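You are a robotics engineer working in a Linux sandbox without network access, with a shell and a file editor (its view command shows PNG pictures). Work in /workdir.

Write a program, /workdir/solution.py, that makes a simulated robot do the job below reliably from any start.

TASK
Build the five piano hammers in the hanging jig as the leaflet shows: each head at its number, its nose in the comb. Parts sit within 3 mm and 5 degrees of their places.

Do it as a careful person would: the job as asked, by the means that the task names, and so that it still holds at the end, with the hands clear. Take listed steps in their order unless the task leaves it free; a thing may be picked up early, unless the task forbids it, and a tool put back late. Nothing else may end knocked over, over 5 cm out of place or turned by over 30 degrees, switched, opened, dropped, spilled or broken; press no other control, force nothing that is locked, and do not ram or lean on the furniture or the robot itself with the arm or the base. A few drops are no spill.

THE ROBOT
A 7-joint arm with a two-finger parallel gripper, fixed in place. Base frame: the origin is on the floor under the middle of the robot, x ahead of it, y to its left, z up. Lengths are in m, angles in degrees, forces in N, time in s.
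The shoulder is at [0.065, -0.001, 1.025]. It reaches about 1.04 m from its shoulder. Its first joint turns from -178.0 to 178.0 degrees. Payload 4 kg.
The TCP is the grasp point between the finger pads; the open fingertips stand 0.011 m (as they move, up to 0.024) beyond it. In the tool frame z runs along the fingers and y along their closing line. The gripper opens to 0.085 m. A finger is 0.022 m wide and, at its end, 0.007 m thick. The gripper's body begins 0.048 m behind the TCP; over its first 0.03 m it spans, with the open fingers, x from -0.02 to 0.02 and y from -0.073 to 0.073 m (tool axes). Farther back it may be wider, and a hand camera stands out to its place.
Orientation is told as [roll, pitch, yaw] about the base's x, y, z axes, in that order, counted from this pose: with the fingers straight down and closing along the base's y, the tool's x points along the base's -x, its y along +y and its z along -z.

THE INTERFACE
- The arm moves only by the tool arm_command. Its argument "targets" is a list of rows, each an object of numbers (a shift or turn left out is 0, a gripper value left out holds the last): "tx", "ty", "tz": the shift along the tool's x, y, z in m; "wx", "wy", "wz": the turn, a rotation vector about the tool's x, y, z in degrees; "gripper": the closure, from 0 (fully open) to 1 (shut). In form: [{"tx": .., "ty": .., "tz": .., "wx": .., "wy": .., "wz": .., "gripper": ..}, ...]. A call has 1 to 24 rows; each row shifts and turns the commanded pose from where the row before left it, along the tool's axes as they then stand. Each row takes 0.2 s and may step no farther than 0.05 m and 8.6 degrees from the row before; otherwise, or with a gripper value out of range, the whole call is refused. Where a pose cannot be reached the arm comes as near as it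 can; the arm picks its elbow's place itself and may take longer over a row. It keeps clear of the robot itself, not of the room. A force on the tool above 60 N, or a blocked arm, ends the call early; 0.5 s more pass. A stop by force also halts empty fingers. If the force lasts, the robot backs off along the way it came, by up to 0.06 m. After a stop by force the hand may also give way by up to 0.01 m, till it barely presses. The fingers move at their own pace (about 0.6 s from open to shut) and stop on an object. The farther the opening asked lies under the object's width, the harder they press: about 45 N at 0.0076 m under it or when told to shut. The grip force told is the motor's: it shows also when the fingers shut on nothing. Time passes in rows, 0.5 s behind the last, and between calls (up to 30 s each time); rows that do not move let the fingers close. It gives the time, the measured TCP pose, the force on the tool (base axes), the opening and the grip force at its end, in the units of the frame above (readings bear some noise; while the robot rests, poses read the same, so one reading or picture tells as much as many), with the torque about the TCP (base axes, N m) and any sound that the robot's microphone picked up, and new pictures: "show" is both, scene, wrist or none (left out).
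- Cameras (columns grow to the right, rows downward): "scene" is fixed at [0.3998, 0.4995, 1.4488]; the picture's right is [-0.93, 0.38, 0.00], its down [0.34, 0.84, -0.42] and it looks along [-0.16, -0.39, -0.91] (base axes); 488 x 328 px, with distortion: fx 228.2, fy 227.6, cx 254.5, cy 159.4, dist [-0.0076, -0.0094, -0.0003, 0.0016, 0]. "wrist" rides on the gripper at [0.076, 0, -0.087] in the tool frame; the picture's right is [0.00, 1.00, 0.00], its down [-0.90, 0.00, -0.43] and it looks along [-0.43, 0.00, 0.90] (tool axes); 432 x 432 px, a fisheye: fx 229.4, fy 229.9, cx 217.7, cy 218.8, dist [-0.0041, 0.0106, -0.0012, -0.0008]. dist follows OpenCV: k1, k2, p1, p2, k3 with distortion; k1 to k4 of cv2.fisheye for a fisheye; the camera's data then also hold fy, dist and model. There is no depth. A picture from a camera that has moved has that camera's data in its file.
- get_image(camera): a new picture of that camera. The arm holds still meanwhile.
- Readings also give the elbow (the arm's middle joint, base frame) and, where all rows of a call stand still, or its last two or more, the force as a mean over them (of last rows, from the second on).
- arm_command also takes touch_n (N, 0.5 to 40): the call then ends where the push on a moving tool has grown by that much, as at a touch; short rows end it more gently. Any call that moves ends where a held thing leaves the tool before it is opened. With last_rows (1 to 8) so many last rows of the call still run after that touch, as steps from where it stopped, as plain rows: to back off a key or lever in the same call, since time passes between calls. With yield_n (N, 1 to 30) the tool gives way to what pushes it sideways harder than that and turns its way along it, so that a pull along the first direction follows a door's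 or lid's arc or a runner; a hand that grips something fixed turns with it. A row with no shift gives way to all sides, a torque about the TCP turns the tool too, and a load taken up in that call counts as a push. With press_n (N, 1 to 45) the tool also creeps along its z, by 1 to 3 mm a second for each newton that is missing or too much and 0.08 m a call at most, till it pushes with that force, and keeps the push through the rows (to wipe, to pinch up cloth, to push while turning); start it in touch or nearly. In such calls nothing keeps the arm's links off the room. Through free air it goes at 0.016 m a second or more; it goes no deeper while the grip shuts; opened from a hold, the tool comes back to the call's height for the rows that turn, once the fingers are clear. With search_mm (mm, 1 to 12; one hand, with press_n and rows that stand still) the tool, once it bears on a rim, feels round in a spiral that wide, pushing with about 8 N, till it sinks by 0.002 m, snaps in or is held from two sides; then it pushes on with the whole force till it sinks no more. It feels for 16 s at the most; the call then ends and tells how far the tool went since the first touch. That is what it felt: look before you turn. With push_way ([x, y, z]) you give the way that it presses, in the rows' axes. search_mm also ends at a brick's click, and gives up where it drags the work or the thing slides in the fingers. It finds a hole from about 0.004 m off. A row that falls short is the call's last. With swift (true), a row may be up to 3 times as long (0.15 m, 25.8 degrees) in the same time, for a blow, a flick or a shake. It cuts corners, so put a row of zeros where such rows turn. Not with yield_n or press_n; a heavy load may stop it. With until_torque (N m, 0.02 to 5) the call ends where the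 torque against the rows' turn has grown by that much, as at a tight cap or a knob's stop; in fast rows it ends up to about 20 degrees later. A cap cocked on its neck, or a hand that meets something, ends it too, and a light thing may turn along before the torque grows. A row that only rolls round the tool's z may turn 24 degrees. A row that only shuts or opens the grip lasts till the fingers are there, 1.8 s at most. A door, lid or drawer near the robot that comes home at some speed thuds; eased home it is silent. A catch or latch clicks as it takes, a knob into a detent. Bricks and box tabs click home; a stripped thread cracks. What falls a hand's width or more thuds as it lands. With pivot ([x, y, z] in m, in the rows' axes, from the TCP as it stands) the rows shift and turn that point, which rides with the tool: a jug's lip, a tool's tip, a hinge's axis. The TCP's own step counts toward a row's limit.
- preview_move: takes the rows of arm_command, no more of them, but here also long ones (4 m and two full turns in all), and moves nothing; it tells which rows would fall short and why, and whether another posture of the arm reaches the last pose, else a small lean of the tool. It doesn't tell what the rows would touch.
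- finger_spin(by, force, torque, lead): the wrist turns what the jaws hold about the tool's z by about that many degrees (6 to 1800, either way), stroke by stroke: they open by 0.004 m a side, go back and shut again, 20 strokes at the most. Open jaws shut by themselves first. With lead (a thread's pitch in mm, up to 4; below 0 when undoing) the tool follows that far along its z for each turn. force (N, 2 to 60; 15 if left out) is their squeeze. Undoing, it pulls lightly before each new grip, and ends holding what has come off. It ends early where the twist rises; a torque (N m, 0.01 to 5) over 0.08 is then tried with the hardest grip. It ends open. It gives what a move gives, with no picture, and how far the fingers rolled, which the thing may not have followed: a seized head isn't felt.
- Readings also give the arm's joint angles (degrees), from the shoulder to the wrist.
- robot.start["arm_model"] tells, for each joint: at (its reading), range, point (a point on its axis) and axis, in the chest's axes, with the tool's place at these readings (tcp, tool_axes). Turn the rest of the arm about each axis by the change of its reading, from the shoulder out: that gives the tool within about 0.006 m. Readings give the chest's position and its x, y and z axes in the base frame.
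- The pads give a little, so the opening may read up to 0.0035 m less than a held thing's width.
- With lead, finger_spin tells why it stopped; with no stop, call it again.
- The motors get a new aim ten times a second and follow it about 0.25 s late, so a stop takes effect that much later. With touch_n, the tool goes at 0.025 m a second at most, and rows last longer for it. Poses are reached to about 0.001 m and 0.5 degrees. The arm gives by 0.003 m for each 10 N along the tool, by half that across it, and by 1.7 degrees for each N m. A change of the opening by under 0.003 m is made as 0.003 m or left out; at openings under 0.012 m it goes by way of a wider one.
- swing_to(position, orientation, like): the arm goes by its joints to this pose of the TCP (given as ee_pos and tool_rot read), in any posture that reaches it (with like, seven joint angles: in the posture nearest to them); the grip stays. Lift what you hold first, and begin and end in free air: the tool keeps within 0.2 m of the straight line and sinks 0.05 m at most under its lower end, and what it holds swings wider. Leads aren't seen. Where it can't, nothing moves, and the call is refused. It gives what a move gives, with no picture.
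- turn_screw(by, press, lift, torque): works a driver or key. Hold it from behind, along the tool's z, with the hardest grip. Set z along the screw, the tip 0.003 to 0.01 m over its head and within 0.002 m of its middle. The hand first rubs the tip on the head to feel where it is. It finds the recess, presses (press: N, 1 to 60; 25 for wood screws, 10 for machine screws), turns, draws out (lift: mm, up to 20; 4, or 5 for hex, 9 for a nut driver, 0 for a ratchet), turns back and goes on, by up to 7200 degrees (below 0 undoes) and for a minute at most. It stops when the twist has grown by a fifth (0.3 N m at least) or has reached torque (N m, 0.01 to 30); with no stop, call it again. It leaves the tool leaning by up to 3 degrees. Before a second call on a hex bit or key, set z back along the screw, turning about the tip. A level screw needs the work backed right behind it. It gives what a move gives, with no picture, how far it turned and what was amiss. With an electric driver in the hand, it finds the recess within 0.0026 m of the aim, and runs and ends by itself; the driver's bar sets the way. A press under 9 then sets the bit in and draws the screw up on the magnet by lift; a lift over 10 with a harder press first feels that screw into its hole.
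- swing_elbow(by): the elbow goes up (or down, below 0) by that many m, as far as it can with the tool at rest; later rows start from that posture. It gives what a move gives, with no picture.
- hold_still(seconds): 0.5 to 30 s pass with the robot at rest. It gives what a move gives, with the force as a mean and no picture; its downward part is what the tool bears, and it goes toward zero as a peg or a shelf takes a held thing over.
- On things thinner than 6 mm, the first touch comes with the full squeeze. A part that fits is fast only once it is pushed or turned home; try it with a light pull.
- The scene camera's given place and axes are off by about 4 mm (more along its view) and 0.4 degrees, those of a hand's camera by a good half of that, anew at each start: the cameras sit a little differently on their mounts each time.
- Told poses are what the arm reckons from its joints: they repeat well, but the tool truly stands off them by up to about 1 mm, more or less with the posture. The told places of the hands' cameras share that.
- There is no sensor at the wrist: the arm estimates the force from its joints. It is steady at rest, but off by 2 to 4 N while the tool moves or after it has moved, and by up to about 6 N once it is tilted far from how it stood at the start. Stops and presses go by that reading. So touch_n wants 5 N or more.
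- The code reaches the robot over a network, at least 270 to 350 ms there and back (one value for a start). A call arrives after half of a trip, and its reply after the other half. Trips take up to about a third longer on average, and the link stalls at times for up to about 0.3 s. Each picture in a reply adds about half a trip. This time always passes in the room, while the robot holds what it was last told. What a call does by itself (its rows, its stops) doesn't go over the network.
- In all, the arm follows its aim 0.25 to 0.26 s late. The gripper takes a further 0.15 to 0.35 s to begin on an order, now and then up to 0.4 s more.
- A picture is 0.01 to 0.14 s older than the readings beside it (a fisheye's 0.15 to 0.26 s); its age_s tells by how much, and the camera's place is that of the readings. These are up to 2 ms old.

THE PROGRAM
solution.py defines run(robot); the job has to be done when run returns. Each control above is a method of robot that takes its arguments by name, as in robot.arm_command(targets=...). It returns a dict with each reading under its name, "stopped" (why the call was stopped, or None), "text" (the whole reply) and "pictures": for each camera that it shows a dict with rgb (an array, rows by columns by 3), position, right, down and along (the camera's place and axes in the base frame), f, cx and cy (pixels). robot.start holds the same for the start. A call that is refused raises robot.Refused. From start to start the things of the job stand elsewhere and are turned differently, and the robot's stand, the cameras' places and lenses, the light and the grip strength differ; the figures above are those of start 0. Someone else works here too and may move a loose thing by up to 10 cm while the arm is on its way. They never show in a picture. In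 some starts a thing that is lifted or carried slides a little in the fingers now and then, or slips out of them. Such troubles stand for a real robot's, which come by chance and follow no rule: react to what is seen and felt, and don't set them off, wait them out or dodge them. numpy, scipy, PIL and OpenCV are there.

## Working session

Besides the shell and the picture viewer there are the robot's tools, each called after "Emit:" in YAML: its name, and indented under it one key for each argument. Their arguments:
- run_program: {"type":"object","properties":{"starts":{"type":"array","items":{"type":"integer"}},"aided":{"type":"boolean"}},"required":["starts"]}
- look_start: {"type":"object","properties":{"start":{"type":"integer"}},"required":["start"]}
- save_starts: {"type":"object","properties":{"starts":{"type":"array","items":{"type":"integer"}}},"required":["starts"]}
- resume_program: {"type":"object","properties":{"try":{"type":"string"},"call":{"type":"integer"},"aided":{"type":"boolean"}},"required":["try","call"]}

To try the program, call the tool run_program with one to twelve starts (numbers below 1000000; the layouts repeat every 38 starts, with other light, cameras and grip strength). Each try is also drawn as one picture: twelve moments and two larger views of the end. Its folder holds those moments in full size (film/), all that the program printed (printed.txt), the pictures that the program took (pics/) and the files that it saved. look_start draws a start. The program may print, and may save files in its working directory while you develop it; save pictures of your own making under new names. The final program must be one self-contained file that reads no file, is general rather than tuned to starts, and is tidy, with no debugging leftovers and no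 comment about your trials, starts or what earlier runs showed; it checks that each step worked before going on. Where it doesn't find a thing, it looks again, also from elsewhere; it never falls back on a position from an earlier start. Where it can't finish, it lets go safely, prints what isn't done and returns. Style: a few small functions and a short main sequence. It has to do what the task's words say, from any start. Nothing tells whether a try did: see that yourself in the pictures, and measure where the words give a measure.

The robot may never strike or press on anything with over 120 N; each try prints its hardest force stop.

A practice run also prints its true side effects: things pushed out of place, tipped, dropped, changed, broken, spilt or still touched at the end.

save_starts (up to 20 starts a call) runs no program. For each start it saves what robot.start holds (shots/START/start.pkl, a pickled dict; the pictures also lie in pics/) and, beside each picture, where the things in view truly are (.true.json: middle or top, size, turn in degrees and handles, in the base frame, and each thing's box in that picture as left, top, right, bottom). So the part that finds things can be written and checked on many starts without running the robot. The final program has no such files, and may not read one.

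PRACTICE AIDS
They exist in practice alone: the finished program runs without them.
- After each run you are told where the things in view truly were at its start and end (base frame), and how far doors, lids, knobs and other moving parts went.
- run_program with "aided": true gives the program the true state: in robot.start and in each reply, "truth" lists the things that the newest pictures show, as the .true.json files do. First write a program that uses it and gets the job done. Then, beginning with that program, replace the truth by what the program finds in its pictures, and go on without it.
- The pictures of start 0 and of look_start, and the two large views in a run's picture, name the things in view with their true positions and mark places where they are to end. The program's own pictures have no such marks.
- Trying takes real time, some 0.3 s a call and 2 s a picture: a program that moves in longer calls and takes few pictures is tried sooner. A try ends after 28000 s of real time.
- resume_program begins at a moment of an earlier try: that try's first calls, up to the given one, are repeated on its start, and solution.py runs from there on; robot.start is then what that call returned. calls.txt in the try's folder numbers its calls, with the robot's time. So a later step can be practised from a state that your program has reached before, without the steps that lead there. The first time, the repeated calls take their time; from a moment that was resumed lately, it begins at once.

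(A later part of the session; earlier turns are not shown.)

Emit:
run_program:
  starts: [0,5,9,11,14,2,30,19,37,3,4,6]
  aided: true

```text
start 0: the program ran to its end; ended at 2394 s after 858 calls; force stops 0; side effects: none; picture: runs/013_start0/film.png
truly, at the start (base frame, m): hammer butt middle [0.345, 0.183, 0.758], turned -6.0 degrees; hammer shank middle [0.394, 0.343, 0.803], turned -77.0 degrees; hammer head middle [0.51, 0.062, 0.774], turned -147.0 degrees; hammer butt middle [0.317, 0.291, 0.758], turned -108.0 degrees; hammer shank middle [0.433, 0.352, 0.803], turned -77.0 degrees; hammer head middle [0.368, -0.114, 0.759], turned 118.0 degrees; hammer butt middle [0.302, 0.434, 0.758], turned -126.0 degrees; hammer shank middle [0.472, 0.36, 0.803], turned -77.0 degrees; hammer head middle [0.561, -0.078, 0.778], turned -168.0 degrees; hammer butt middle [0.507, 0.458, 0.758], turned 141.0 degrees; hammer shank middle [0.511, 0.369, 0.803], turned -77.0 degrees; hammer head middle [0.432, -0.105, 0.778], turned -168.0 degrees; hammer butt middle [0.383, 0.211, 0.758], turned 0.0 degrees; hammer shank middle [0.55, 0.378, 0.803], turned -77.0 degrees; hammer head middle [0.475, -0.096, 0.778], turned -168.0 degrees
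truly, at the end (base frame, m): hammer butt middle [0.467, 0.212, 0.774], turned -90.0 degrees; hammer shank middle [0.479, 0.128, 0.836], turned 30.0 degrees; hammer head middle [0.504, 0.255, 0.888], turned -90.0 degrees; hammer butt middle [0.467, 0.086, 0.774], turned -90.0 degrees; hammer shank middle [0.48, 0.212, 0.835], turned 29.0 degrees; hammer head middle [0.389, 0.143, 0.745], turned 144.0 degrees; hammer butt middle [0.467, 0.128, 0.774], turned -90.0 degrees; hammer shank middle [0.481, 0.255, 0.835], turned 30.0 degrees; hammer head middle [0.561, -0.078, 0.778], turned -168.0 degrees; hammer butt middle [0.467, 0.17, 0.774], turned -90.0 degrees; hammer shank middle [0.48, 0.17, 0.835], turned 1.0 degrees; hammer head middle [0.432, -0.105, 0.778], turned -168.0 degrees; hammer butt middle [0.467, 0.254, 0.774], turned -90.0 degrees; hammer shank middle [0.48, 0.086, 0.835], turned -60.0 degrees; hammer head middle [0.475, -0.096, 0.778], turned -168.0 degrees; shank block middle [0.471, 0.359, 0.754], turned -78.0 degrees

start 5: the program ran to its end; ended at 2289 s after 828 calls; force stops 0; side effects: none; picture: runs/013_start5/film.png
truly, at the start (base frame, m): hammer butt middle [0.235, 0.157, 0.758], turned -178.0 degrees; hammer shank middle [0.3, 0.284, 0.803], turned -83.0 degrees; hammer head middle [0.495, -0.091, 0.756], turned 71.0 degrees; hammer butt middle [0.422, 0.351, 0.758], turned 90.0 degrees; hammer shank middle [0.339, 0.289, 0.803], turned -83.0 degrees; hammer head middle [0.28, -0.159, 0.755], turned -12.0 degrees; hammer butt middle [0.38, 0.216, 0.758], turned -39.0 degrees; hammer shank middle [0.379, 0.294, 0.803], turned -83.0 degrees; hammer head middle [0.489, -0.218, 0.778], turned 168.0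 degrees; hammer butt middle [0.532, 0.242, 0.758], turned 11.0 degrees; hammer shank middle [0.419, 0.298, 0.803], turned -83.0 degrees; hammer head middle [0.36, -0.19, 0.778], turned 168.0 degrees; hammer butt middle [0.584, 0.119, 0.758], turned 156.0 degrees; hammer shank middle [0.459, 0.303, 0.803], turned -83.0 degrees; hammer head middle [0.403, -0.199, 0.778], turned 168.0 degrees; shank block middle [0.379, 0.294, 0.754], turned -83.0 degrees
truly, at the end (base frame, m): hammer butt middle [0.417, 0.07, 0.774], turned -90.0 degrees; hammer shank middle [0.43, 0.029, 0.835], turned -61.0 degrees; hammer head middle [0.601, -0.114, 0.756], turned -120.0 degrees; hammer butt middle [0.417, -0.014, 0.774], turned -90.0 degrees; hammer shank middle [0.43, 0.07, 0.835], turned -60.0 degrees; hammer head middle [0.28, -0.159, 0.755], turned -12.0 degrees; hammer butt middle [0.417, 0.112, 0.774], turned -90.0 degrees; hammer shank middle [0.43, 0.112, 0.835], turned 30.0 degrees; hammer head middle [0.489, -0.218, 0.778], turned 168.0 degrees; hammer butt middle [0.417, 0.028, 0.774], turned -90.0 degrees; hammer shank middle [0.562, 0.316, 0.743], turned 150.0 degrees; hammer head middle [0.36, -0.19, 0.778], turned 168.0 degrees; hammer butt middle [0.417, 0.154, 0.774], turned -90.0 degrees; hammer shank middle [0.43, 0.154, 0.835], turned 30.0 degrees; hammer head middle [0.403, -0.199, 0.778], turned 168.0 degrees; leaflet middle [0.758, 0.079, 0.873], turned -82.0 degrees

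start 9: the program ran to its end; ended at 190 s after 45 calls; force stops 0; side effects: none; picture: runs/013_start9/film.png
truly, at the start (base frame, m): hammer butt middle [0.33, 0.223, 0.758], turned -169.0 degrees; hammer shank middle [0.24, 0.391, 0.803], turned -48.0 degrees; hammer head middle [0.587, 0.205, 0.754], turned 136.0 degrees; hammer butt middle [0.445, 0.073, 0.758], turned -107.0 degrees; hammer shank middle [0.27, 0.418, 0.803], turned -48.0 degrees; hammer head middle [0.625, -0.034, 0.754], turned 36.0 degrees; hammer butt middle [0.606, 0.36, 0.758], turned 1.0 degrees; hammer shank middle [0.3, 0.444, 0.803], turned -48.0 degrees; hammer head middle [0.737, 0.18, 0.778], turned -132.0 degrees; hammer butt middle [0.364, 0.261, 0.758], turned 43.0 degrees; hammer shank middle [0.33, 0.471, 0.803], turned -48.0 degrees; hammer head middle [0.648, 0.082, 0.778], turned -132.0 degrees; hammer butt middle [0.5, 0.581, 0.758], turned -32.0 degrees; hammer shank middle [0.36, 0.498, 0.803], turned -48.0 degrees; hammer head middle [0.678, 0.115, 0.778], turned -132.0 degrees; peg board middle [0.677, 0.116, 0.761], turned -42.0 degrees
truly, at the end (base frame, m): hammer butt middle [0.33, 0.223, 0.758], turned -169.0 degrees; hammer head middle [0.587, 0.205, 0.754], turned 136.0 degrees; hammer butt middle [0.445, 0.073, 0.758], turned -107.0 degrees; hammer head middle [0.625, -0.034, 0.754], turned 36.0 degrees; hammer butt middle [0.606, 0.36, 0.758], turned 1.0 degrees; hammer head middle [0.737, 0.18, 0.778], turned -132.0 degrees; hammer butt middle [0.364, 0.261, 0.758], turned 43.0 degrees; hammer shank middle [0.33, 0.471, 0.803], turned -48.0 degrees; hammer head middle [0.648, 0.082, 0.778], turned -132.0 degrees; hammer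 butt middle [0.5, 0.581, 0.758], turned -32.0 degrees; hammer shank middle [0.36, 0.498, 0.803], turned -48.0 degrees; hammer head middle [0.678, 0.115, 0.778], turned -132.0 degrees; peg board middle [0.677, 0.116, 0.761], turned -42.0 degrees; soft pedal middle [0.718, -0.024, 0.748], turned -45.0 degrees; sustain pedal middle [0.748, -0.085, 0.748], turned -45.0 degrees; sostenuto pedal middle [0.805, -0.111, 0.747], turned -45.0 degrees

start 11: the program ran to its end; ended at 1817 s after 518 calls; force stops 0; side effects: none; picture: runs/013_start11/film.png
truly, at the start (base frame, m): hammer butt middle [0.244, 0.155, 0.758], turned -149.0 degrees; hammer shank middle [0.368, 0.405, 0.803], turned -112.0 degrees; hammer head middle [0.438, 0.029, 0.753], turned 91.0 degrees; hammer butt middle [0.339, 0.209, 0.758], turned -83.0 degrees; hammer shank middle [0.405, 0.39, 0.803], turned -112.0 degrees; hammer head middle [0.281, 0.059, 0.754], turned -24.0 degrees; hammer butt middle [0.586, 0.384, 0.758], turned 73.0 degrees; hammer shank middle [0.442, 0.376, 0.803], turned -112.0 degrees; hammer head middle [0.566, -0.102, 0.778], turned -176.0 degrees; hammer butt middle [0.583, 0.28, 0.758], turned 58.0 degrees; hammer shank middle [0.479, 0.361, 0.803], turned -112.0 degrees; hammer head middle [0.434, -0.112, 0.778], turned -176.0 degrees; hammer butt middle [0.592, 0.434, 0.758], turned 136.0 degrees; hammer shank middle [0.516, 0.346, 0.803], turned -112.0 degrees; hammer head middle [0.478, -0.109, 0.778], turned -176.0 degrees; peg board middle [0.478, -0.107, 0.761], turned -86.0 degrees
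truly, at the end (base frame, m): hammer butt middle [0.417, 0.17, 0.774], turned -90.0 degrees; hammer shank middle [0.368, 0.405, 0.803], turned -112.0 degrees; hammer head middle [0.289, 0.301, 0.745], turned 30.0 degrees; hammer butt middle [0.417, 0.254, 0.774], turned -90.0 degrees; hammer shank middle [0.405, 0.39, 0.803], turned -112.0 degrees; hammer head middle [0.281, 0.059, 0.754], turned -24.0 degrees; hammer butt middle [0.417, 0.128, 0.774], turned -90.0 degrees; hammer shank middle [0.442, 0.376, 0.803], turned -112.0 degrees; hammer head middle [0.566, -0.102, 0.778], turned -176.0 degrees; hammer butt middle [0.417, 0.212, 0.774], turned -89.0 degrees; hammer shank middle [0.479, 0.361, 0.803], turned -112.0 degrees; hammer head middle [0.434, -0.112, 0.778], turned -176.0 degrees; hammer butt middle [0.592, 0.434, 0.758], turned 136.0 degrees; hammer shank middle [0.516, 0.346, 0.803], turned -112.0 degrees; hammer head middle [0.478, -0.109, 0.778], turned -176.0 degrees; peg board middle [0.478, -0.107, 0.761], turned -86.0 degrees

start 14: the program ran to its end; ended at 3105 s after 978 calls; force stops 0; side effects: none; picture: runs/013_start14/film.png
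truly, at the start (base frame, m): hammer butt middle [0.313, -0.297, 0.758], turned 6.0 degrees; hammer shank middle [0.387, -0.261, 0.803], turned 177.0 degrees; hammer head middle [0.035, -0.37, 0.756], turned 1.0 degrees; hammer butt middle [0.097, -0.233, 0.758], turned 160.0 degrees; hammer shank middle [0.385, -0.301, 0.803], turned 177.0 degrees; hammer head middle [0.097, -0.304, 0.754], turned 83.0 degrees; hammer butt middle [0.366, -0.528, 0.758], turned 123.0 degrees; hammer shank middle [0.382, -0.341, 0.803], turned 177.0 degrees; hammer head middle [-0.111, -0.526, 0.778], turned 90.0 degrees; hammer butt middle [0.421, -0.627, 0.758], turned -153.0 degrees; hammer shank middle [0.38, -0.381, 0.803], turned 177.0 degrees; hammer head middle [-0.111, -0.394, 0.778], turned 90.0 degrees; hammer butt middle [0.237, -0.322, 0.758], turned 42.0 degrees; hammer shank middle [0.378, -0.42, 0.803], turned 177.0 degrees; hammer head middle [-0.111, -0.438, 0.778], turned 90.0 degrees; peg board middle [-0.109, -0.438, 0.761], turned 180.0 degrees
truly, at the end (base frame, m): hammer butt middle [0.212, -0.367, 0.774], turned -180.0 degrees; hammer shank middle [0.17, -0.38, 0.835], turned 120.0 degrees; hammer head middle [0.135, -0.555, 0.745], turned 30.0 degrees; hammer butt middle [0.086, -0.367, 0.774], turned -180.0 degrees; hammer shank middle [0.212, -0.38, 0.835], turned 120.0 degrees; hammer head middle [0.029, -0.554, 0.754], turned -150.0 degrees; hammer butt middle [0.17, -0.367, 0.774], turned -180.0 degrees; hammer shank middle [0.254, -0.38, 0.835], turned 120.0 degrees; hammer head middle [-0.111, -0.526, 0.778], turned 90.0 degrees; hammer butt middle [0.128, -0.367, 0.774], turned 180.0 degrees; hammer shank middle [0.328, -0.392, 0.743],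 turned -162.0 degrees; hammer head middle [-0.111, -0.394, 0.778], turned 90.0 degrees; hammer butt middle [0.254, -0.367, 0.774], turned 180.0 degrees; hammer shank middle [0.251, -0.402, 0.77], turned 16.0 degrees; hammer head middle [-0.111, -0.438, 0.778], turned 90.0 degrees; shank block middle [0.383, -0.343, 0.754], turned 178.0 degrees

start 2: the program ran to its end; ended at 3783 s after 924 calls; force stops 0; side effects: none; picture: runs/013_start2/film.png
truly, at the start (base frame, m): hammer butt middle [0.283, 0.238, 0.758], turned -52.0 degrees; hammer shank middle [0.357, 0.425, 0.803], turned -65.0 degrees; hammer head middle [0.465, -0.04, 0.778], turned 168.0 degrees; hammer butt middle [0.594, 0.477, 0.758], turned 52.0 degrees; hammer shank middle [0.393, 0.442, 0.803], turned -65.0 degrees; hammer head middle [0.247, -0.038, 0.754], turned 33.0 degrees; hammer butt middle [0.418, 0.355, 0.758], turned 46.0 degrees; hammer shank middle [0.43, 0.459, 0.803], turned -65.0 degrees; hammer head middle [0.508, -0.049, 0.778], turned 168.0 degrees; hammer butt middle [0.348, 0.113, 0.758], turned 78.0 degrees; hammer shank middle [0.466, 0.475, 0.803], turned -65.0 degrees; hammer head middle [0.379, -0.022, 0.778], turned 168.0 degrees; hammer butt middle [0.272, 0.501, 0.758], turned 67.0 degrees; hammer shank middle [0.502, 0.492, 0.803], turned -65.0 degrees; hammer head middle [0.422, -0.031, 0.778], turned 168.0 degrees; leaflet middle [0.718, 0.145, 0.873], turned -76.0 degrees
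truly, at the end (base frame, m): hammer butt middle [0.417, 0.262, 0.774], turned -90.0 degrees; hammer shank middle [0.357, 0.425, 0.803], turned -65.0 degrees; hammer head middle [0.465, -0.04, 0.778], turned 168.0 degrees; hammer butt middle [0.594, 0.477, 0.758], turned 52.0 degrees; hammer shank middle [0.393, 0.442, 0.803], turned -65.0 degrees; hammer head middle [0.247, -0.038, 0.754], turned 33.0 degrees; hammer butt middle [0.418, 0.355, 0.758], turned 46.0 degrees; hammer shank middle [0.43, 0.459, 0.803], turned -65.0 degrees; hammer head middle [0.508, -0.049, 0.778], turned 168.0 degrees; hammer butt middle [0.417, 0.304, 0.774], turned -90.0 degrees; hammer shank middle [0.466, 0.475, 0.803], turned -65.0 degrees; hammer head middle [0.379, -0.022, 0.778], turned 168.0 degrees; hammer butt middle [0.272, 0.501, 0.758], turned 67.0 degrees; hammer shank middle [0.502, 0.492, 0.803], turned -65.0 degrees; hammer head middle [0.422, -0.031, 0.778], turned 168.0 degrees; shank block middle [0.43, 0.459, 0.754], turned -65.0 degrees

start 30: the program ran to its end; ended at 1889 s after 553 calls; force stops 0; side effects: hm head3 is still touched; picture: runs/013_start30/film.png
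truly, at the start (base frame, m): hammer butt middle [0.29, 0.503, 0.758], turned -66.0 degrees; hammer shank middle [0.306, 0.387, 0.803], turned -81.0 degrees; hammer head middle [0.538, -0.096, 0.756], turned 149.0 degrees; hammer butt middle [0.648, 0.416, 0.758], turned -2.0 degrees; hammer shank middle [0.346, 0.393, 0.803], turned -81.0 degrees; hammer head middle [0.258, -0.036, 0.752], turned -73.0 degrees; hammer butt middle [0.425, 0.207, 0.758], turned 40.0 degrees; hammer shank middle [0.385, 0.4, 0.803], turned -81.0 degrees; hammer head middle [0.504, 0.004, 0.778], turned -180.0 degrees; hammer butt middle [0.483, 0.498, 0.758], turned -58.0 degrees; hammer shank middle [0.425, 0.406, 0.803], turned -81.0 degrees; hammer head middle [0.372, 0.003, 0.778], turned -180.0 degrees; hammer butt middle [0.619, 0.177, 0.758], turned -119.0 degrees; hammer shank middle [0.464, 0.412, 0.803], turned -81.0 degrees; hammer head middle [0.416, 0.004, 0.778], turned -180.0 degrees; shank block middle [0.385, 0.4, 0.754], turned -81.0 degrees
truly, at the end (base frame, m): hammer butt middle [0.467, 0.262, 0.774], turned -90.0 degrees; hammer shank middle [0.306, 0.387, 0.803], turned -81.0 degrees; hammer head middle [0.538, -0.096, 0.756], turned 149.0 degrees; hammer shank middle [0.346, 0.393, 0.803], turned -81.0 degrees; hammer head middle [0.258, -0.036, 0.752], turned -73.0 degrees; hammer butt middle [0.467, 0.304, 0.774], turned -90.0 degrees; hammer shank middle [0.385, 0.4, 0.803], turned -81.0 degrees; hammer head middle [0.684, -0.07, 0.759], turned -60.0 degrees; hammer butt middle [0.536, 0.481, 0.77], turned -63.0 degrees; hammer shank middle [0.425, 0.406, 0.803], turned -81.0 degrees; hammer head middle [0.372, 0.003, 0.778], turned -180.0 degrees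; hammer butt middle [0.642, 0.021, 0.758], turned 120.0 degrees; hammer shank middle [0.464, 0.412, 0.803], turned -81.0 degrees; hammer head middle [0.416, 0.004, 0.778], turned -180.0 degrees; cross screwdriver middle [0.612, -0.245, 0.755], turned 90.0 degrees; soft pedal middle [0.441, -0.174, 0.748], turned -90.0 degrees

start 19: the program ran to its end; ended at 1642 s after 643 calls; force stops 0; side effects: none; picture: runs/013_start19/film.png
truly, at the start (base frame, m): hammer butt middle [0.397, -0.414, 0.758], turned -85.0 degrees; hammer shank middle [0.322, -0.364, 0.803], turned 175.0 degrees; hammer head middle [-0.134, -0.439, 0.778], turned 84.0 degrees; hammer butt middle [0.312, -0.611, 0.758], turned -21.0 degrees; hammer shank middle [0.319, -0.403, 0.803], turned 175.0 degrees; hammer head middle [-0.072, -0.236, 0.754], turned 93.0 degrees; hammer butt middle [0.412, -0.519, 0.758], turned 75.0 degrees; hammer shank middle [0.315, -0.443, 0.803], turned 175.0 degrees; hammer head middle [-0.138, -0.482, 0.778], turned 84.0 degrees; hammer butt middle [0.076, -0.335, 0.758], turned 159.0 degrees; hammer shank middle [0.312, -0.483, 0.803], turned 175.0 degrees; hammer head middle [-0.125, -0.351, 0.778], turned 84.0 degrees; hammer butt middle [0.241, -0.368, 0.758], turned -46.0 degrees; hammer head middle [-0.129, -0.395, 0.778], turned 84.0 degrees; peg board middle [-0.128, -0.395, 0.761], turned 174.0 degrees; leaflet middle [0.035, -0.735, 0.873], turned -163.0 degrees
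truly, at the end (base frame, m): hammer butt middle [0.12, -0.417, 0.774], turned -180.0 degrees; hammer head middle [0.204, -0.454, 0.888], turned 179.0 degrees; hammer butt middle [0.162, -0.417, 0.774], turned -180.0 degrees; hammer shank middle [0.078, -0.431, 0.835], turned 30.0 degrees; hammer head middle [0.162, -0.454, 0.888], turned -180.0 degrees; hammer butt middle [0.078, -0.417, 0.774], turned -180.0 degrees; hammer shank middle [0.162, -0.431, 0.835], turned 31.0 degrees; hammer head middle [0.12, -0.454, 0.888], turned 180.0 degrees; hammer butt middle [0.204, -0.417, 0.774], turned -180.0 degrees; hammer shank middle [0.204, -0.431, 0.835], turned 120.0 degrees; hammer head middle [0.078, -0.454, 0.888], turned 180.0 degrees; hammer butt middle [0.036, -0.417, 0.774], turned -180.0 degrees; hammer shank middle [0.12, -0.431, 0.835], turned 30.0 degrees; hammer head middle [0.036, -0.454, 0.888], turned -180.0 degrees; peg board middle [-0.128, -0.395, 0.761], turned 174.0 degrees; leaflet middle [0.035, -0.735, 0.873], turned -163.0 degrees

start 37: the program ran to its end; ended at 1868 s after 689 calls; force stops 0; side effects: none; picture: runs/013_start37/film.png
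truly, at the start (base frame, m): hammer butt middle [0.13, -0.29, 0.758], turned -90.0 degrees; hammer shank middle [0.271, -0.308, 0.803], turned -173.0 degrees; hammer head middle [-0.052, -0.383, 0.768], turned 177.0 degrees; hammer butt middle [0.154, -0.585, 0.758], turned 83.0 degrees; hammer shank middle [0.276, -0.347, 0.803], turned -173.0 degrees; hammer head middle [-0.15, -0.217, 0.754], turned -18.0 degrees; hammer butt middle [0.2, -0.321, 0.758], turned -17.0 degrees; hammer shank middle [0.281, -0.387, 0.803], turned -173.0 degrees; hammer head middle [-0.174, -0.519, 0.778], turned 103.0 degrees; hammer butt middle [0.052, -0.551, 0.758], turned -29.0 degrees; hammer shank middle [0.285, -0.427, 0.803], turned -173.0 degrees; hammer head middle [-0.204, -0.391, 0.778], turned 103.0 degrees; hammer butt middle [0.343, -0.375, 0.758], turned 21.0 degrees; hammer shank middle [0.29, -0.466, 0.803], turned -173.0 degrees; hammer head middle [-0.194, -0.434, 0.778], turned 103.0 degrees; shank block middle [0.281, -0.387, 0.754], turned -173.0 degrees
truly, at the end (base frame, m): hammer butt middle [0.154, -0.367, 0.774], turned -180.0 degrees; hammer shank middle [0.028, -0.38, 0.835], turned 92.0 degrees; hammer head middle [-0.052, -0.383, 0.768], turned 177.0 degrees; hammer butt middle [0.028, -0.367, 0.774], turned -180.0 degrees; hammer shank middle [0.112, -0.38, 0.835], turned 30.0 degrees; hammer head middle [-0.189, -0.223, 0.754], turned 150.0 degrees; hammer butt middle [0.07, -0.367, 0.774], turned 180.0 degrees; hammer shank middle [0.154, -0.38, 0.835], turned 30.0 degrees; hammer head middle [0.185, -0.569, 0.752], turned 150.0 degrees; hammer butt middle [0.112, -0.367, 0.774], turned -180.0 degrees; hammer shank middle [0.07, -0.38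, 0.835], turned 31.0 degrees; hammer head middle [0.065, -0.572, 0.75], turned 30.0 degrees; hammer butt middle [-0.014, -0.367, 0.774], turned 180.0 degrees; hammer shank middle [-0.014, -0.38, 0.835], turned 90.0 degrees; hammer head middle [-0.092, -0.6, 0.748], turned 178.0 degrees; soft pedal middle [-0.325, -0.341, 0.748], turned 180.0 degrees

start 3: the program ran to its end; ended at 1184 s after 366 calls; force stops 0; side effects: hm shank4 is still touched; picture: runs/013_start3/film.png
truly, at the start (base frame, m): hammer butt middle [0.242, 0.416, 0.758], turned -131.0 degrees; hammer shank middle [0.36, 0.368, 0.803], turned -86.0 degrees; hammer head middle [0.589, -0.085, 0.756], turned 144.0 degrees; hammer butt middle [0.269, 0.288, 0.758], turned -62.0 degrees; hammer shank middle [0.4, 0.371, 0.803], turned -86.0 degrees; hammer head middle [0.31, 0.067, 0.754], turned -86.0 degrees; hammer butt middle [0.464, 0.31, 0.758], turned 98.0 degrees; hammer shank middle [0.44, 0.374, 0.803], turned -86.0 degrees; hammer head middle [0.576, -0.013, 0.778], turned -144.0 degrees; hammer butt middle [0.579, 0.187, 0.758], turned -54.0 degrees; hammer shank middle [0.48, 0.377, 0.803], turned -86.0 degrees; hammer head middle [0.469, -0.09, 0.778], turned -144.0 degrees; hammer butt middle [0.589, 0.307, 0.758], turned -60.0 degrees; hammer shank middle [0.52, 0.379, 0.803], turned -86.0 degrees; hammer head middle [0.505, -0.064, 0.778], turned -144.0 degrees; shank block middle [0.44, 0.374, 0.754], turned -86.0 degrees
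truly, at the end (base frame, m): hammer butt middle [0.417, 0.254, 0.774], turned -90.0 degrees; hammer shank middle [0.36, 0.368, 0.803], turned -86.0 degrees; hammer head middle [0.589, -0.085, 0.756], turned 144.0 degrees; hammer butt middle [0.417, 0.17, 0.774], turned -90.0 degrees; hammer shank middle [0.4, 0.371, 0.803], turned -86.0 degrees; hammer head middle [0.289, 0.192, 0.754], turned -30.0 degrees; hammer butt middle [0.464, 0.31, 0.758], turned 98.0 degrees; hammer shank middle [0.44, 0.374, 0.803], turned -86.0 degrees; hammer head middle [0.576, -0.013, 0.778], turned -144.0 degrees; hammer butt middle [0.417, 0.212, 0.774], turned -90.0 degrees; hammer shank middle [0.48, 0.376, 0.899], turned -111.0 degrees; hammer head middle [0.469, -0.09, 0.778], turned -144.0 degrees; hammer butt middle [0.606, 0.271, 0.758], turned 150.0 degrees; hammer shank middle [0.52, 0.379, 0.803], turned -86.0 degrees; hammer head middle [0.505, -0.064, 0.778], turned -144.0 degrees; shank block middle [0.44, 0.374, 0.754], turned -86.0 degrees

start 4: the program ran to its end; ended at 1961 s after 802 calls; force stops 0; side effects: hm head5 is still touched; picture: runs/013_start4/film.png
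truly, at the start (base frame, m): hammer butt middle [0.318, 0.115, 0.758], turned 69.0 degrees; hammer shank middle [0.428, 0.323, 0.803], turned -107.0 degrees; hammer head middle [0.464, -0.209, 0.756], turned -65.0 degrees; hammer butt middle [0.299, 0.348, 0.758], turned 17.0 degrees; hammer shank middle [0.466, 0.311, 0.803], turned -107.0 degrees; hammer head middle [0.33, -0.217, 0.754], turned -29.0 degrees; hammer butt middle [0.364, 0.193, 0.758], turned 99.0 degrees; hammer shank middle [0.504, 0.299, 0.803], turned -107.0 degrees; hammer head middle [0.508, -0.11, 0.778], turned 176.0 degrees; hammer butt middle [0.366, 0.303, 0.758], turned 5.0 degrees; hammer shank middle [0.542, 0.288, 0.803], turned -107.0 degrees; hammer head middle [0.376, -0.099, 0.778], turned 176.0 degrees; hammer butt middle [0.593, 0.193, 0.758], turned -88.0 degrees; hammer shank middle [0.581, 0.276, 0.803], turned -107.0 degrees; hammer head middle [0.42, -0.103, 0.778], turned 175.0 degrees
truly, at the end (base frame, m): hammer butt middle [0.417, 0.162, 0.774], turned -90.0 degrees; hammer shank middle [0.43, 0.204, 0.835], turned -150.0 degrees; hammer butt middle [0.417, 0.204, 0.774], turned -90.0 degrees; hammer shank middle [0.29, 0.256, 0.743], turned 179.0 degrees; hammer head middle [0.506, -0.109, 0.778], turned 176.0 degrees; hammer head middle [0.619, -0.094, 0.75], turned -120.0 degrees; hammer head middle [0.335, 0.386, 0.753], turned -60.0 degrees; stop rail middle [0.44, 0.517, 0.748], turned 0.0 degrees; shank block middle [0.503, 0.3, 0.754], turned -108.0 degrees; treble key block middle [0.412, 0.577, 0.784], turned -90.0 degrees; thumb nut middle [0.535, 0.58, 0.747], turned 90.0 degrees; natural key middle [0.49, 0.643, 0.755], turned -90.0 degrees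; thumb nut middle [0.595, 0.58, 0.747], turned 90.0 degrees; sharp key middle [0.515, 0.683, 0.759], turned -90.0 degrees; natural key middle [0.49, 0.723, 0.755], turned -90.0 degrees

start 6: the program ran to its end; ended at 1120 s after 443 calls; force stops 0; side effects: hm shank4 is still touched; picture: runs/013_start6/film.png
truly, at the start (base frame, m): hammer butt middle [0.312, 0.231, 0.758], turned -140.0 degrees; hammer shank middle [0.439, 0.413, 0.803], turned -79.0 degrees; hammer head middle [0.432, 0.068, 0.756], turned -100.0 degrees; hammer butt middle [0.382, 0.359, 0.758], turned -97.0 degrees; hammer shank middle [0.478, 0.421, 0.803], turned -79.0 degrees; hammer head middle [0.269, -0.068, 0.754], turned -175.0 degrees; hammer butt middle [0.337, 0.484, 0.758], turned -134.0 degrees; hammer shank middle [0.517, 0.429, 0.803], turned -79.0 degrees; hammer head middle [0.543, -0.046, 0.778], turned -176.0 degrees; hammer butt middle [0.594, 0.329, 0.758], turned -100.0 degrees; hammer shank middle [0.557, 0.436, 0.803], turned -79.0 degrees; hammer head middle [0.411, -0.055, 0.778], turned -176.0 degrees; hammer butt middle [0.331, 0.362, 0.758], turned -3.0 degrees; hammer shank middle [0.596, 0.444, 0.803], turned -79.0 degrees; hammer head middle [0.455, -0.052, 0.778], turned -176.0 degrees; peg board middle [0.455, -0.051, 0.761], turned -86.0 degrees
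truly, at the end (base frame, m): hammer butt middle [0.417, 0.304, 0.774], turned -90.0 degrees; hammer shank middle [0.43, 0.304, 0.835], turned -30.0 degrees; hammer head middle [0.608, 0.158, 0.756], turned 120.0 degrees; hammer butt middle [0.417, 0.262, 0.774], turned -90.0 degrees; hammer shank middle [0.43, 0.262, 0.835], turned -30.0 degrees; hammer head middle [0.269, -0.068, 0.754], turned -175.0 degrees; hammer butt middle [0.417, 0.178, 0.774], turned -90.0 degrees; hammer shank middle [0.43, 0.22, 0.835], turned 31.0 degrees; hammer head middle [0.543, -0.046, 0.778], turned -176.0 degrees; hammer butt middle [0.417, 0.136, 0.774], turned -90.0 degrees; hammer shank middle [0.557, 0.436, 0.989], turned -79.0 degrees; hammer head middle [0.411, -0.055, 0.778], turned -176.0 degrees; hammer butt middle [0.417, 0.22, 0.774], turned -90.0 degrees; hammer shank middle [0.595, 0.444, 0.803], turned -79.0 degrees; hammer head middle [0.455, -0.052, 0.778], turned -176.0 degrees; shank block middle [0.517, 0.428, 0.754], turned -79.0 degrees
```

```bash
cd /workdir; for s in 0 5 9 11 14 2 30 19 37 3 4 6; do echo "=== $s"; grep -E "PRINT|Error|Traceback|END|set aside|SLID" runs/013_start$s/out.txt | cut -c1-170 | head -40; done
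```

```text
=== 0
[31] set aside head 1 w 77.2 cost 7.1 9.9 lean 28 35 to [ 190. -260.   20.] tilt 0
[37] PRINT butt 1: there is no room to take the head 1; looking again
[68] set aside head 1 w 77.2 cost 6.5 9.1 lean 23 30 to [ 205. -275.   20.] tilt 0
[250] set aside butt w 48 cost 17.1 19.0 lean 25 65 to [-155.   55.   15.] tilt 90
[260] PRINT butt 88: the butt is not where it was; looking again
[291] set aside butt w 48 cost 10.8 12.7 lean 23 65 to [-155.   55.   10.] tilt 90
[298] PRINT butt 88: the butt is not where it was; looking again
[567] set aside head 22 w 77.2 cost 3.5 6.0 lean 1 0 to [-140.   -5.    5.] tilt 90
[595] set aside head 22 w 14.4 cost 2.7 3.2 lean 1 0 to [-140.   -5.    5.] tilt 90
[620] set aside head 22 w 14.4 cost 2.6 3.2 lean 1 0 to [-140.   10.    5.] tilt 90
[646] set aside head 22 w 14.4 cost 2.8 3.3 lean 0 0 to [-140.   10.    5.] tilt 90
[670] set aside head 22 w 14.4 cost 2.7 3.2 lean 0 0 to [-140.   10.    5.] tilt 90
[694] set aside head 22 w 14.4 cost 2.6 3.2 lean 0 0 to [-140.   10.    5.] tilt 90
[718] set aside head 22 w 14.4 cost 3.3 3.8 lean 1 0 to [-140.   10.    5.] tilt 90
[742] set aside head 22 w 14.4 cost 2.7 3.2 lean 0 0 to [-140.   10.    5.] tilt 90
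[768] set aside head 22 w 14.4 cost 2.7 3.2 lean 1 0 to [-140.   10.    5.] tilt 90
[794] set aside head 22 w 14.4 cost 3.3 3.8 lean 1 0 to [-140.   10.    5.] tilt 90
[818] set aside head 22 w 14.4 cost 2.6 3.1 lean 0 0 to [-140.   10.    5.] tilt 90
[842] set aside head 22 w 14.4 cost 3.3 3.8 lean 1 0 to [-140.   10.    5.] tilt 90
[858] PRINT head 22: the head 22 slipped out of the fingers; looking again
[858] PRINT Stopped: gave up on head 22. Not done: head 22, head 44, head 66, head 88.
[858] END cpu 608
=== 5
[30] set aside head 1 w 10.6 cost 0.4 1.3 lean 10 5 to [ 160. -185.   20.] tilt 0
[156] set aside butt w 12 cost 0.1 1.0 lean 0 0 to [130. 250.  18.] tilt 0
[217] set aside butt w 48 cost 1.1 2.3 lean 0 0 to [130. 250.  18.] tilt 0
[303]   load [ 0.2  0.4 -0.   0.2 -0.1  0. ] 0.67 SLID [ 6.7  0.4 -9.2  0.2 -9.   0.1] 0.79
[315] PRINT shank 1: the shank 1 did not stay in its place; looking again
[481] set aside shank w 5.7 cost 3.8 6.0 lean 5 0 to [130. 250.   5.] tilt 90
[519] PRINT shank 88: the fingers missed the shank; looking again
[565] PRINT shank 88: the shank slipped out of the fingers; looking again
[593] set aside shank w 5.7 cost 3.6 5.5 lean 5 0 to [130. 250.   5.] tilt 90
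[619] set aside head 1 w 10.6 cost 0.5 0.9 lean 10 5 to [ 160. -185.   20.] tilt 0
[645] set aside head 1 w 10.6 cost 0.3 0.9 lean 10 5 to [ 175. -185.   20.] tilt 0
[671] set aside head 1 w 10.6 cost 0.3 0.7 lean 9 5 to [ 175. -185.   20.] tilt 0
[697] set aside head 1 w 10.6 cost 0.3 0.9 lean 10 5 to [ 175. -185.   20.] tilt 0
[723] set aside head 1 w 10.6 cost 0.4 0.8 lean 10 5 to [ 175. -185.   20.] tilt 0
[749] set aside head 1 w 10.6 cost 0.3 0.9 lean 10 5 to [ 175. -185.   20.] tilt 0
[775] set aside head 1 w 10.6 cost 0.3 0.7 lean 9 5 to [ 175. -185.   20.] tilt 0
[801] set aside head 1 w 10.6 cost 0.3 0.9 lean 9 5 to [ 175. -185.   20.] tilt 0
[827] PRINT Stopped: gave up on shank 88. Not done: shank 88, head 1, head 22, head 44, head 66, head 88.
[828] END cpu 497
=== 9
[45] PRINT Stopped: there is no free way for the arm. Not done: butt 1, butt 22, butt 44, butt 66, butt 88, shank 1, shank 22, shank 44, shank 66, shank 88, head 1, head 
[45] END cpu 72
=== 11
[31] set aside head 1 w 14.4 cost 4.7 6.8 lean 22 0 to [-140.  130.    5.] tilt 90
[189] PRINT butt 88: there is no free way for the arm; looking again
[217] PRINT butt 88: there is no free way for the arm; looking again
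[247] PRINT butt 88: there is no free way for the arm; looking again
[277] PRINT butt 88: there is no free way for the arm; looking again
[307] PRINT butt 88: there is no free way for the arm; looking again
[337] PRINT butt 88: there is no free way for the arm; looking again
[367] PRINT butt 88: there is no free way for the arm; looking again
[397] PRINT butt 88: there is no free way for the arm; looking again
[427] PRINT butt 88: there is no free way for the arm; looking again
[457] PRINT butt 88: there is no free way for the arm; looking again
[487] PRINT butt 88: there is no free way for the arm; looking again
[518] PRINT butt 88: there is no free way for the arm; looking again
[518] PRINT Stopped: gave up on butt 88. Not done: butt 88, shank 1, shank 22, shank 44, shank 66, shank 88, head 1, head 22, head 44, head 66, head 88.
[518] END cpu 812
=== 14
[31] set aside head 22 w 10.6 cost 2.2 4.2 lean 7 5 to [ 175. -140.   17.] tilt 0
[57] set aside head 1 w 77.2 cost 5.6 8.5 lean 20 5 to [175. -35.   6.] tilt 90
[218] set aside butt w 12 cost 0.2 1.5 lean 5 5 to [-140.  100.   18.] tilt 0
[297]   load [ 0.1 -0.2 -0.   0.   0.1  0. ] 0.54 SLID [ 4.5 -0.2 -4.2  0.2 -8.9  0. ] 0.67
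[336] PRINT shank 1: the shank 1 did not stay in its place; looking again
[396]   load [ 0.   0.3 -0.  -0.   0.   0. ] 0.49 SLID [ 11.5   0.3  -8.3   0.1 -12.1   0. ] 0.65
[408] PRINT shank 1: the shank 1 did not stay in its place; looking again
[539] PRINT shank 66: the shank has moved; looking again
[568] set aside shank w 5.7 cost 12.4 14.3 lean 9 10 to [160. 190.   3.] tilt 90
[580] PRINT shank 66: a pose could not be reached; looking again
[622] PRINT shank 66: a pose could not be reached; looking again
[657] PRINT shank 66: the shank has moved; looking again
[697] PRINT shank 66: the hand was stopped: stopped in row 2: the force on the tool changed by as much as was asked; the commanded pose now lies on the row's line, as far
[739] PRINT shank 66: the fingers missed the shank; looking again
[778] PRINT shank 66: the shank is not where it was; looking again
[808] set aside shank w 5.7 cost 8.0 9.9 lean 0 0 to [160. 190.   3.] tilt 90
[819] PRINT shank 66: the fingers missed the shank; looking again
[861] PRINT shank 66: the fingers missed the shank; looking again
[891] set aside shank w 5.7 cost 8.1 9.9 lean 1 0 to [160. 190.   3.] tilt 90
[902] PRINT shank 66: the fingers missed the shank; looking again
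[932] set aside shank w 5.7 cost 9.8 11.8 lean 4 5 to [160. 190.   4.] tilt 90
[943] PRINT shank 66: the fingers missed the shank; looking again
[978] PRINT shank 66: the shank has moved; looking again
[978] PRINT Stopped: gave up on shank 66. Not done: shank 66, shank 88, head 1, head 22, head 44, head 66, head 88.
[978] END cpu 1511
=== 2
[151] PRINT butt 44: there is no free way for the arm; looking again
[237] PRINT butt 44: there is no free way for the arm; looking again
[322] PRINT butt 44: there is no free way for the arm; looking again
[410] PRINT butt 44: there is no free way for the arm; looking again
[466] PRINT butt 44: there is no free way for the arm; looking again
[518] PRINT butt 44: there is no free way for the arm; looking again
[606] PRINT butt 44: there is no free way for the arm; looking again
[641] PRINT butt 44: a move was refused: it found no way there; nothing moved; looking again
[727] PRINT butt 44: there is no free way for the arm; looking again
[810] PRINT butt 44: there is no free way for the arm; looking again
[872] PRINT butt 44: a move was refused: it found no way there; nothing moved; looking again
[924] PRINT butt 44: there is no free way for the arm; looking again
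[924] PRINT Stopped: gave up on butt 44. Not done: butt 44, butt 66, butt 88, shank 1, shank 22, shank 44, shank 66, shank 88, head 1, head 22, head 44, head 66, head 88.
[924] END cpu 2822
=== 30
[83] PRINT butt 22: a pose could not be reached; looking again
[87] PRINT butt 22: the butt slipped out of the fingers; looking again
[128] PRINT butt 22: the butt is not where it was; looking again
[174] PRINT butt 22: the butt slipped out of the fingers; looking again
[235] PRINT butt 22: there is no free way for the arm; looking again
[285] PRINT butt 22: there is no free way for the arm; looking again
[377] set aside butt w 12 cost 0.1 1.1 lean 5 5 to [ 160. -200.   18.] tilt 0
[403] set aside head 44 w 10.6 cost 0.1 1.4 lean 3 0 to [ 190. -290.   14.] tilt 0
[429] set aside head 44 w 10.6 cost 0.4 0.8 lean 3 5 to [ 205. -290.   14.] tilt 0
[455] set aside head 44 w 10.6 cost 0.2 0.6 lean 3 5 to [ 205. -290.   14.] tilt 0
[479] set aside head 44 w 10.6 cost 0.3 0.7 lean 4 5 to [ 205. -290.   14.] tilt 0
[497] PRINT butt 44: the hand was stopped: stopped in row 4: the force on the tool changed by as much as was asked; the commanded pose now lies on the row's line, as far 
[504] PRINT butt 44: the hand was stopped: stopped in row 4: the force on the tool changed by as much as was asked; the commanded pose now lies on the row's line, as far 
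[511] PRINT butt 44: the hand was stopped: stopped in row 3: the force on the tool changed by as much as was asked; the commanded pose now lies on the row's line, as far 
[518] PRINT butt 44: the hand was stopped: stopped in row 4: the force on the tool changed by as much as was asked; the commanded pose now lies on the row's line, as far 
[525] PRINT butt 44: the hand was stopped: stopped in row 4: the force on the tool changed by as much as was asked; the commanded pose now lies on the row's line, as far 
[532] PRINT butt 44: the hand was stopped: stopped in row 3: the force on the tool changed by as much as was asked; the commanded pose now lies on the row's line, as far 
[539] PRINT butt 44: the hand was stopped: stopped in row 4: the force on the tool changed by as much as was asked; the commanded pose now lies on the row's line, as far 
[546] PRINT butt 44: the hand was stopped: stopped in row 4: the force on the tool changed by as much as was asked; the commanded pose now lies on the row's line, as far 
[546] PRINT Stopped: gave up on butt 44. Not done: butt 44, butt 66, butt 88, shank 1, shank 22, shank 44, shank 66, shank 88, head 1, head 22, head 44, head 66, head 88.
[553] Traceback (most recent call last):
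[553] END cpu 714
=== 19
[169] set aside butt w 12 cost 8.3 10.4 lean 13 70 to [-140.   85.   18.] tilt 0
[176] PRINT butt 88: the butt is not where it was; looking again
[643] END cpu 455
=== 37
[329]   load [ 0.1 -0.   0.   0.1 -0.2  0. ] 0.57 SLID [  1.8  -0.1 -11.3   0.    4.    0. ] 0.70
[376] set aside head 88 w 10.6 cost 0.1 1.7 lean 3 0 to [ 190. -110.    8.] tilt 0
[405] set aside head 66 w 10.6 cost 0.1 2.2 lean 3 0 to [190.  -5.  11.] tilt 0
[429] set aside head 44 w 10.6 cost 0.1 2.6 lean 3 0 to [190. 115.  14.] tilt 0
[455] set aside head 88 w 10.6 cost 0.3 0.9 lean 2 0 to [ 190. -110.    8.] tilt 0
[464] PRINT head 1: the head 88 is not where it was; looking again
[491] set aside head 22 w 10.6 cost 0.4 1.0 lean 7 5 to [-155. -245.   17.] tilt 0
[516] set aside head 22 w 10.6 cost 0.3 0.7 lean 2 10 to [-155. -245.   17.] tilt 0
[542] set aside head 22 w 10.6 cost 0.3 0.8 lean 6 5 to [-155. -260.   17.] tilt 0
[568] set aside head 22 w 10.6 cost 0.3 0.8 lean 5 5 to [-155. -260.   17.] tilt 0
[592] set aside head 22 w 10.6 cost 0.3 0.9 lean 6 5 to [-155. -260.   17.] tilt 0
[616] set aside head 22 w 10.6 cost 0.4 0.9 lean 7 5 to [-155. -260.   17.] tilt 0
[640] set aside head 22 w 10.6 cost 0.3 0.8 lean 6 5 to [-155. -260.   17.] tilt 0
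[664] set aside head 22 w 10.6 cost 0.3 0.9 lean 6 5 to [-155. -260.   17.] tilt 0
[688] PRINT Stopped: gave up on head 1. Not done: head 1, head 22, head 44, head 66, head 88.
[689] END cpu 458
=== 3
[57] set aside head 22 w 10.6 cost 1.4 3.4 lean 9 20 to [-140.   25.   17.] tilt 0
[118] set aside butt w 12 cost 0.1 2.0 lean 0 0 to [175.  40.  18.] tilt 0
[143] set aside butt w 48 cost 2.1 3.8 lean 15 15 to [-155.  265.   18.] tilt 0
[152] PRINT butt 22: the butt is not where it was; looking again
[254] set aside butt w 12 cost 4.1 5.9 lean 13 20 to [-155.  265.   18.] tilt 0
[261] PRINT butt 66: there is no room to take the butt; looking again
[289] set aside butt w 48 cost 2.1 3.8 lean 15 15 to [-155.  130.   18.] tilt 0
[297] PRINT butt 66: the butt is not where it was; looking again
[325] set aside butt w 12 cost 0.1 1.9 lean 0 0 to [175. 100.  18.] tilt 0
[351] set aside shank w 5.7 cost 9.1 12.8 lean 39 50 to [-155.  130.    8.] tilt 90
[366] PRINT butt 66: there is no free way for the arm; looking again
[366] PRINT butt 66: there is no free way for the arm; looking again
[366] PRINT butt 66: there is no free way for the arm; looking again
[366] PRINT butt 66: there is no free way for the arm; looking again
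[366] PRINT butt 66: there is no free way for the arm; looking again
[366] PRINT butt 66: there is no free way for the arm; looking again
[366] PRINT butt 66: there is no free way for the arm; looking again
[366] PRINT butt 66: there is no free way for the arm; looking again
[366] PRINT butt 66: there is no free way for the arm; looking again
[366] PRINT Stopped: gave up on butt 66. Not done: butt 66, butt 88, shank 1, shank 22, shank 44, shank 66, shank 88, head 1, head 22, head 44, head 66, head 88.
[366] Traceback (most recent call last):
[366] END cpu 540
=== 4
[167] set aside butt w 12 cost 0.4 2.1 lean 0 0 to [-140.  115.   18.] tilt 0
[194] set aside butt w 48 cost 12.5 13.5 lean 50 40 to [-140.  115.   14.] tilt 90
[203] PRINT butt 88: the butt is not where it was; looking again
[342] PRINT shank 1: the shank 1 would not go in; looking again
[406]   load [ 0.   0.3 -0.  -0.1 -0.1 -0. ] 0.58 SLID [-2.3  0.2 -1.7  0.2 -7.   0. ] 0.70
[465]   load [-0.3 -0.1 -0.1 -0.1  0.3  0. ] 0.48 SLID [ 4.1 -0.   3.  -0.  -3.8  0. ] 0.60
[472] PRINT shank 1: the shank 1 would not go in; looking again
[646] set aside head 66 w 10.6 cost 0.1 1.6 lean 3 0 to [ 190. -215.   11.] tilt 0
[672] set aside head 88 w 10.6 cost 0.1 3.2 lean 3 0 to [-95. 265.   8.] tilt 0
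[697] set aside head 88 w 10.6 cost 0.3 0.9 lean 2 0 to [-95. 265.   8.] tilt 0
[721] set aside head 88 w 10.6 cost 0.3 0.9 lean 2 0 to [-95. 265.   8.] tilt 0
[739] PRINT shank 88: the hand was stopped: stopped in row 4: the force on the tool changed by as much as was asked; the commanded pose now lies on the row's line, as far
[746] PRINT shank 88: the hand was stopped: stopped in row 3: the force on the tool changed by as much as was asked; the commanded pose now lies on the row's line, as far
[753] PRINT shank 88: the hand was stopped: stopped in row 3: the force on the tool changed by as much as was asked; the commanded pose now lies on the row's line, as far
[760] PRINT shank 88: the hand was stopped: stopped in row 4: the force on the tool changed by as much as was asked; the commanded pose now lies on the row's line, as far
[767] PRINT shank 88: the hand was stopped: stopped in row 3: the force on the tool changed by as much as was asked; the commanded pose now lies on the row's line, as far
[774] PRINT shank 88: the hand was stopped: stopped in row 3: the force on the tool changed by as much as was asked; the commanded pose now lies on the row's line, as far
[781] PRINT shank 88: the hand was stopped: stopped in row 3: the force on the tool changed by as much as was asked; the commanded pose now lies on the row's line, as far
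[788] PRINT shank 88: the hand was stopped: stopped in row 4: the force on the tool changed by as much as was asked; the commanded pose now lies on the row's line, as far
[795] PRINT shank 88: the hand was stopped: stopped in row 3: the force on the tool changed by as much as was asked; the commanded pose now lies on the row's line, as far
[795] PRINT Stopped: gave up on shank 88. Not done: shank 88, head 1, head 22, head 44, head 66, head 88.
[802] Traceback (most recent call last):
[802] END cpu 389
=== 6
[34] set aside head 1 w 10.6 cost 5.0 6.8 lean 10 5 to [175. -50.  20.] tilt 0
[43] PRINT butt 1: there is no room to take the head 1; looking again
[72] set aside head 1 w 10.6 cost 5.0 6.8 lean 10 5 to [175. -65.  20.] tilt 0
[232] set aside butt w 12 cost 0.1 0.6 lean 0 0 to [190. 115.  18.] tilt 0
[258] set aside butt w 48 cost 13.1 16.6 lean 21 70 to [190. 115.  12.] tilt 90
[266] PRINT butt 88: the butt is not where it was; looking again
[443] PRINT shank 66: a move was refused: it found no way there; nothing moved; looking again
[443] PRINT shank 66: there is no free way for the arm; looking again
[443] PRINT shank 66: there is no free way for the arm; looking again
[443] PRINT shank 66: there is no free way for the arm; looking again
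[443] PRINT shank 66: there is no free way for the arm; looking again
[443] PRINT shank 66: there is no free way for the arm; looking again
[443] PRINT shank 66: there is no free way for the arm; looking again
[443] PRINT shank 66: there is no free way for the arm; looking again
[443] PRINT shank 66: there is no free way for the arm; looking again
[443] PRINT shank 66: there is no free way for the arm; looking again
[443] PRINT shank 66: there is no free way for the arm; looking again
[443] PRINT shank 66: there is no free way for the arm; looking again
[443] PRINT Stopped: gave up on shank 66. Not done: shank 66, shank 88, head 1, head 22, head 44, head 66, head 88.
[443] Traceback (most recent call last):
[443] END cpu 271
```

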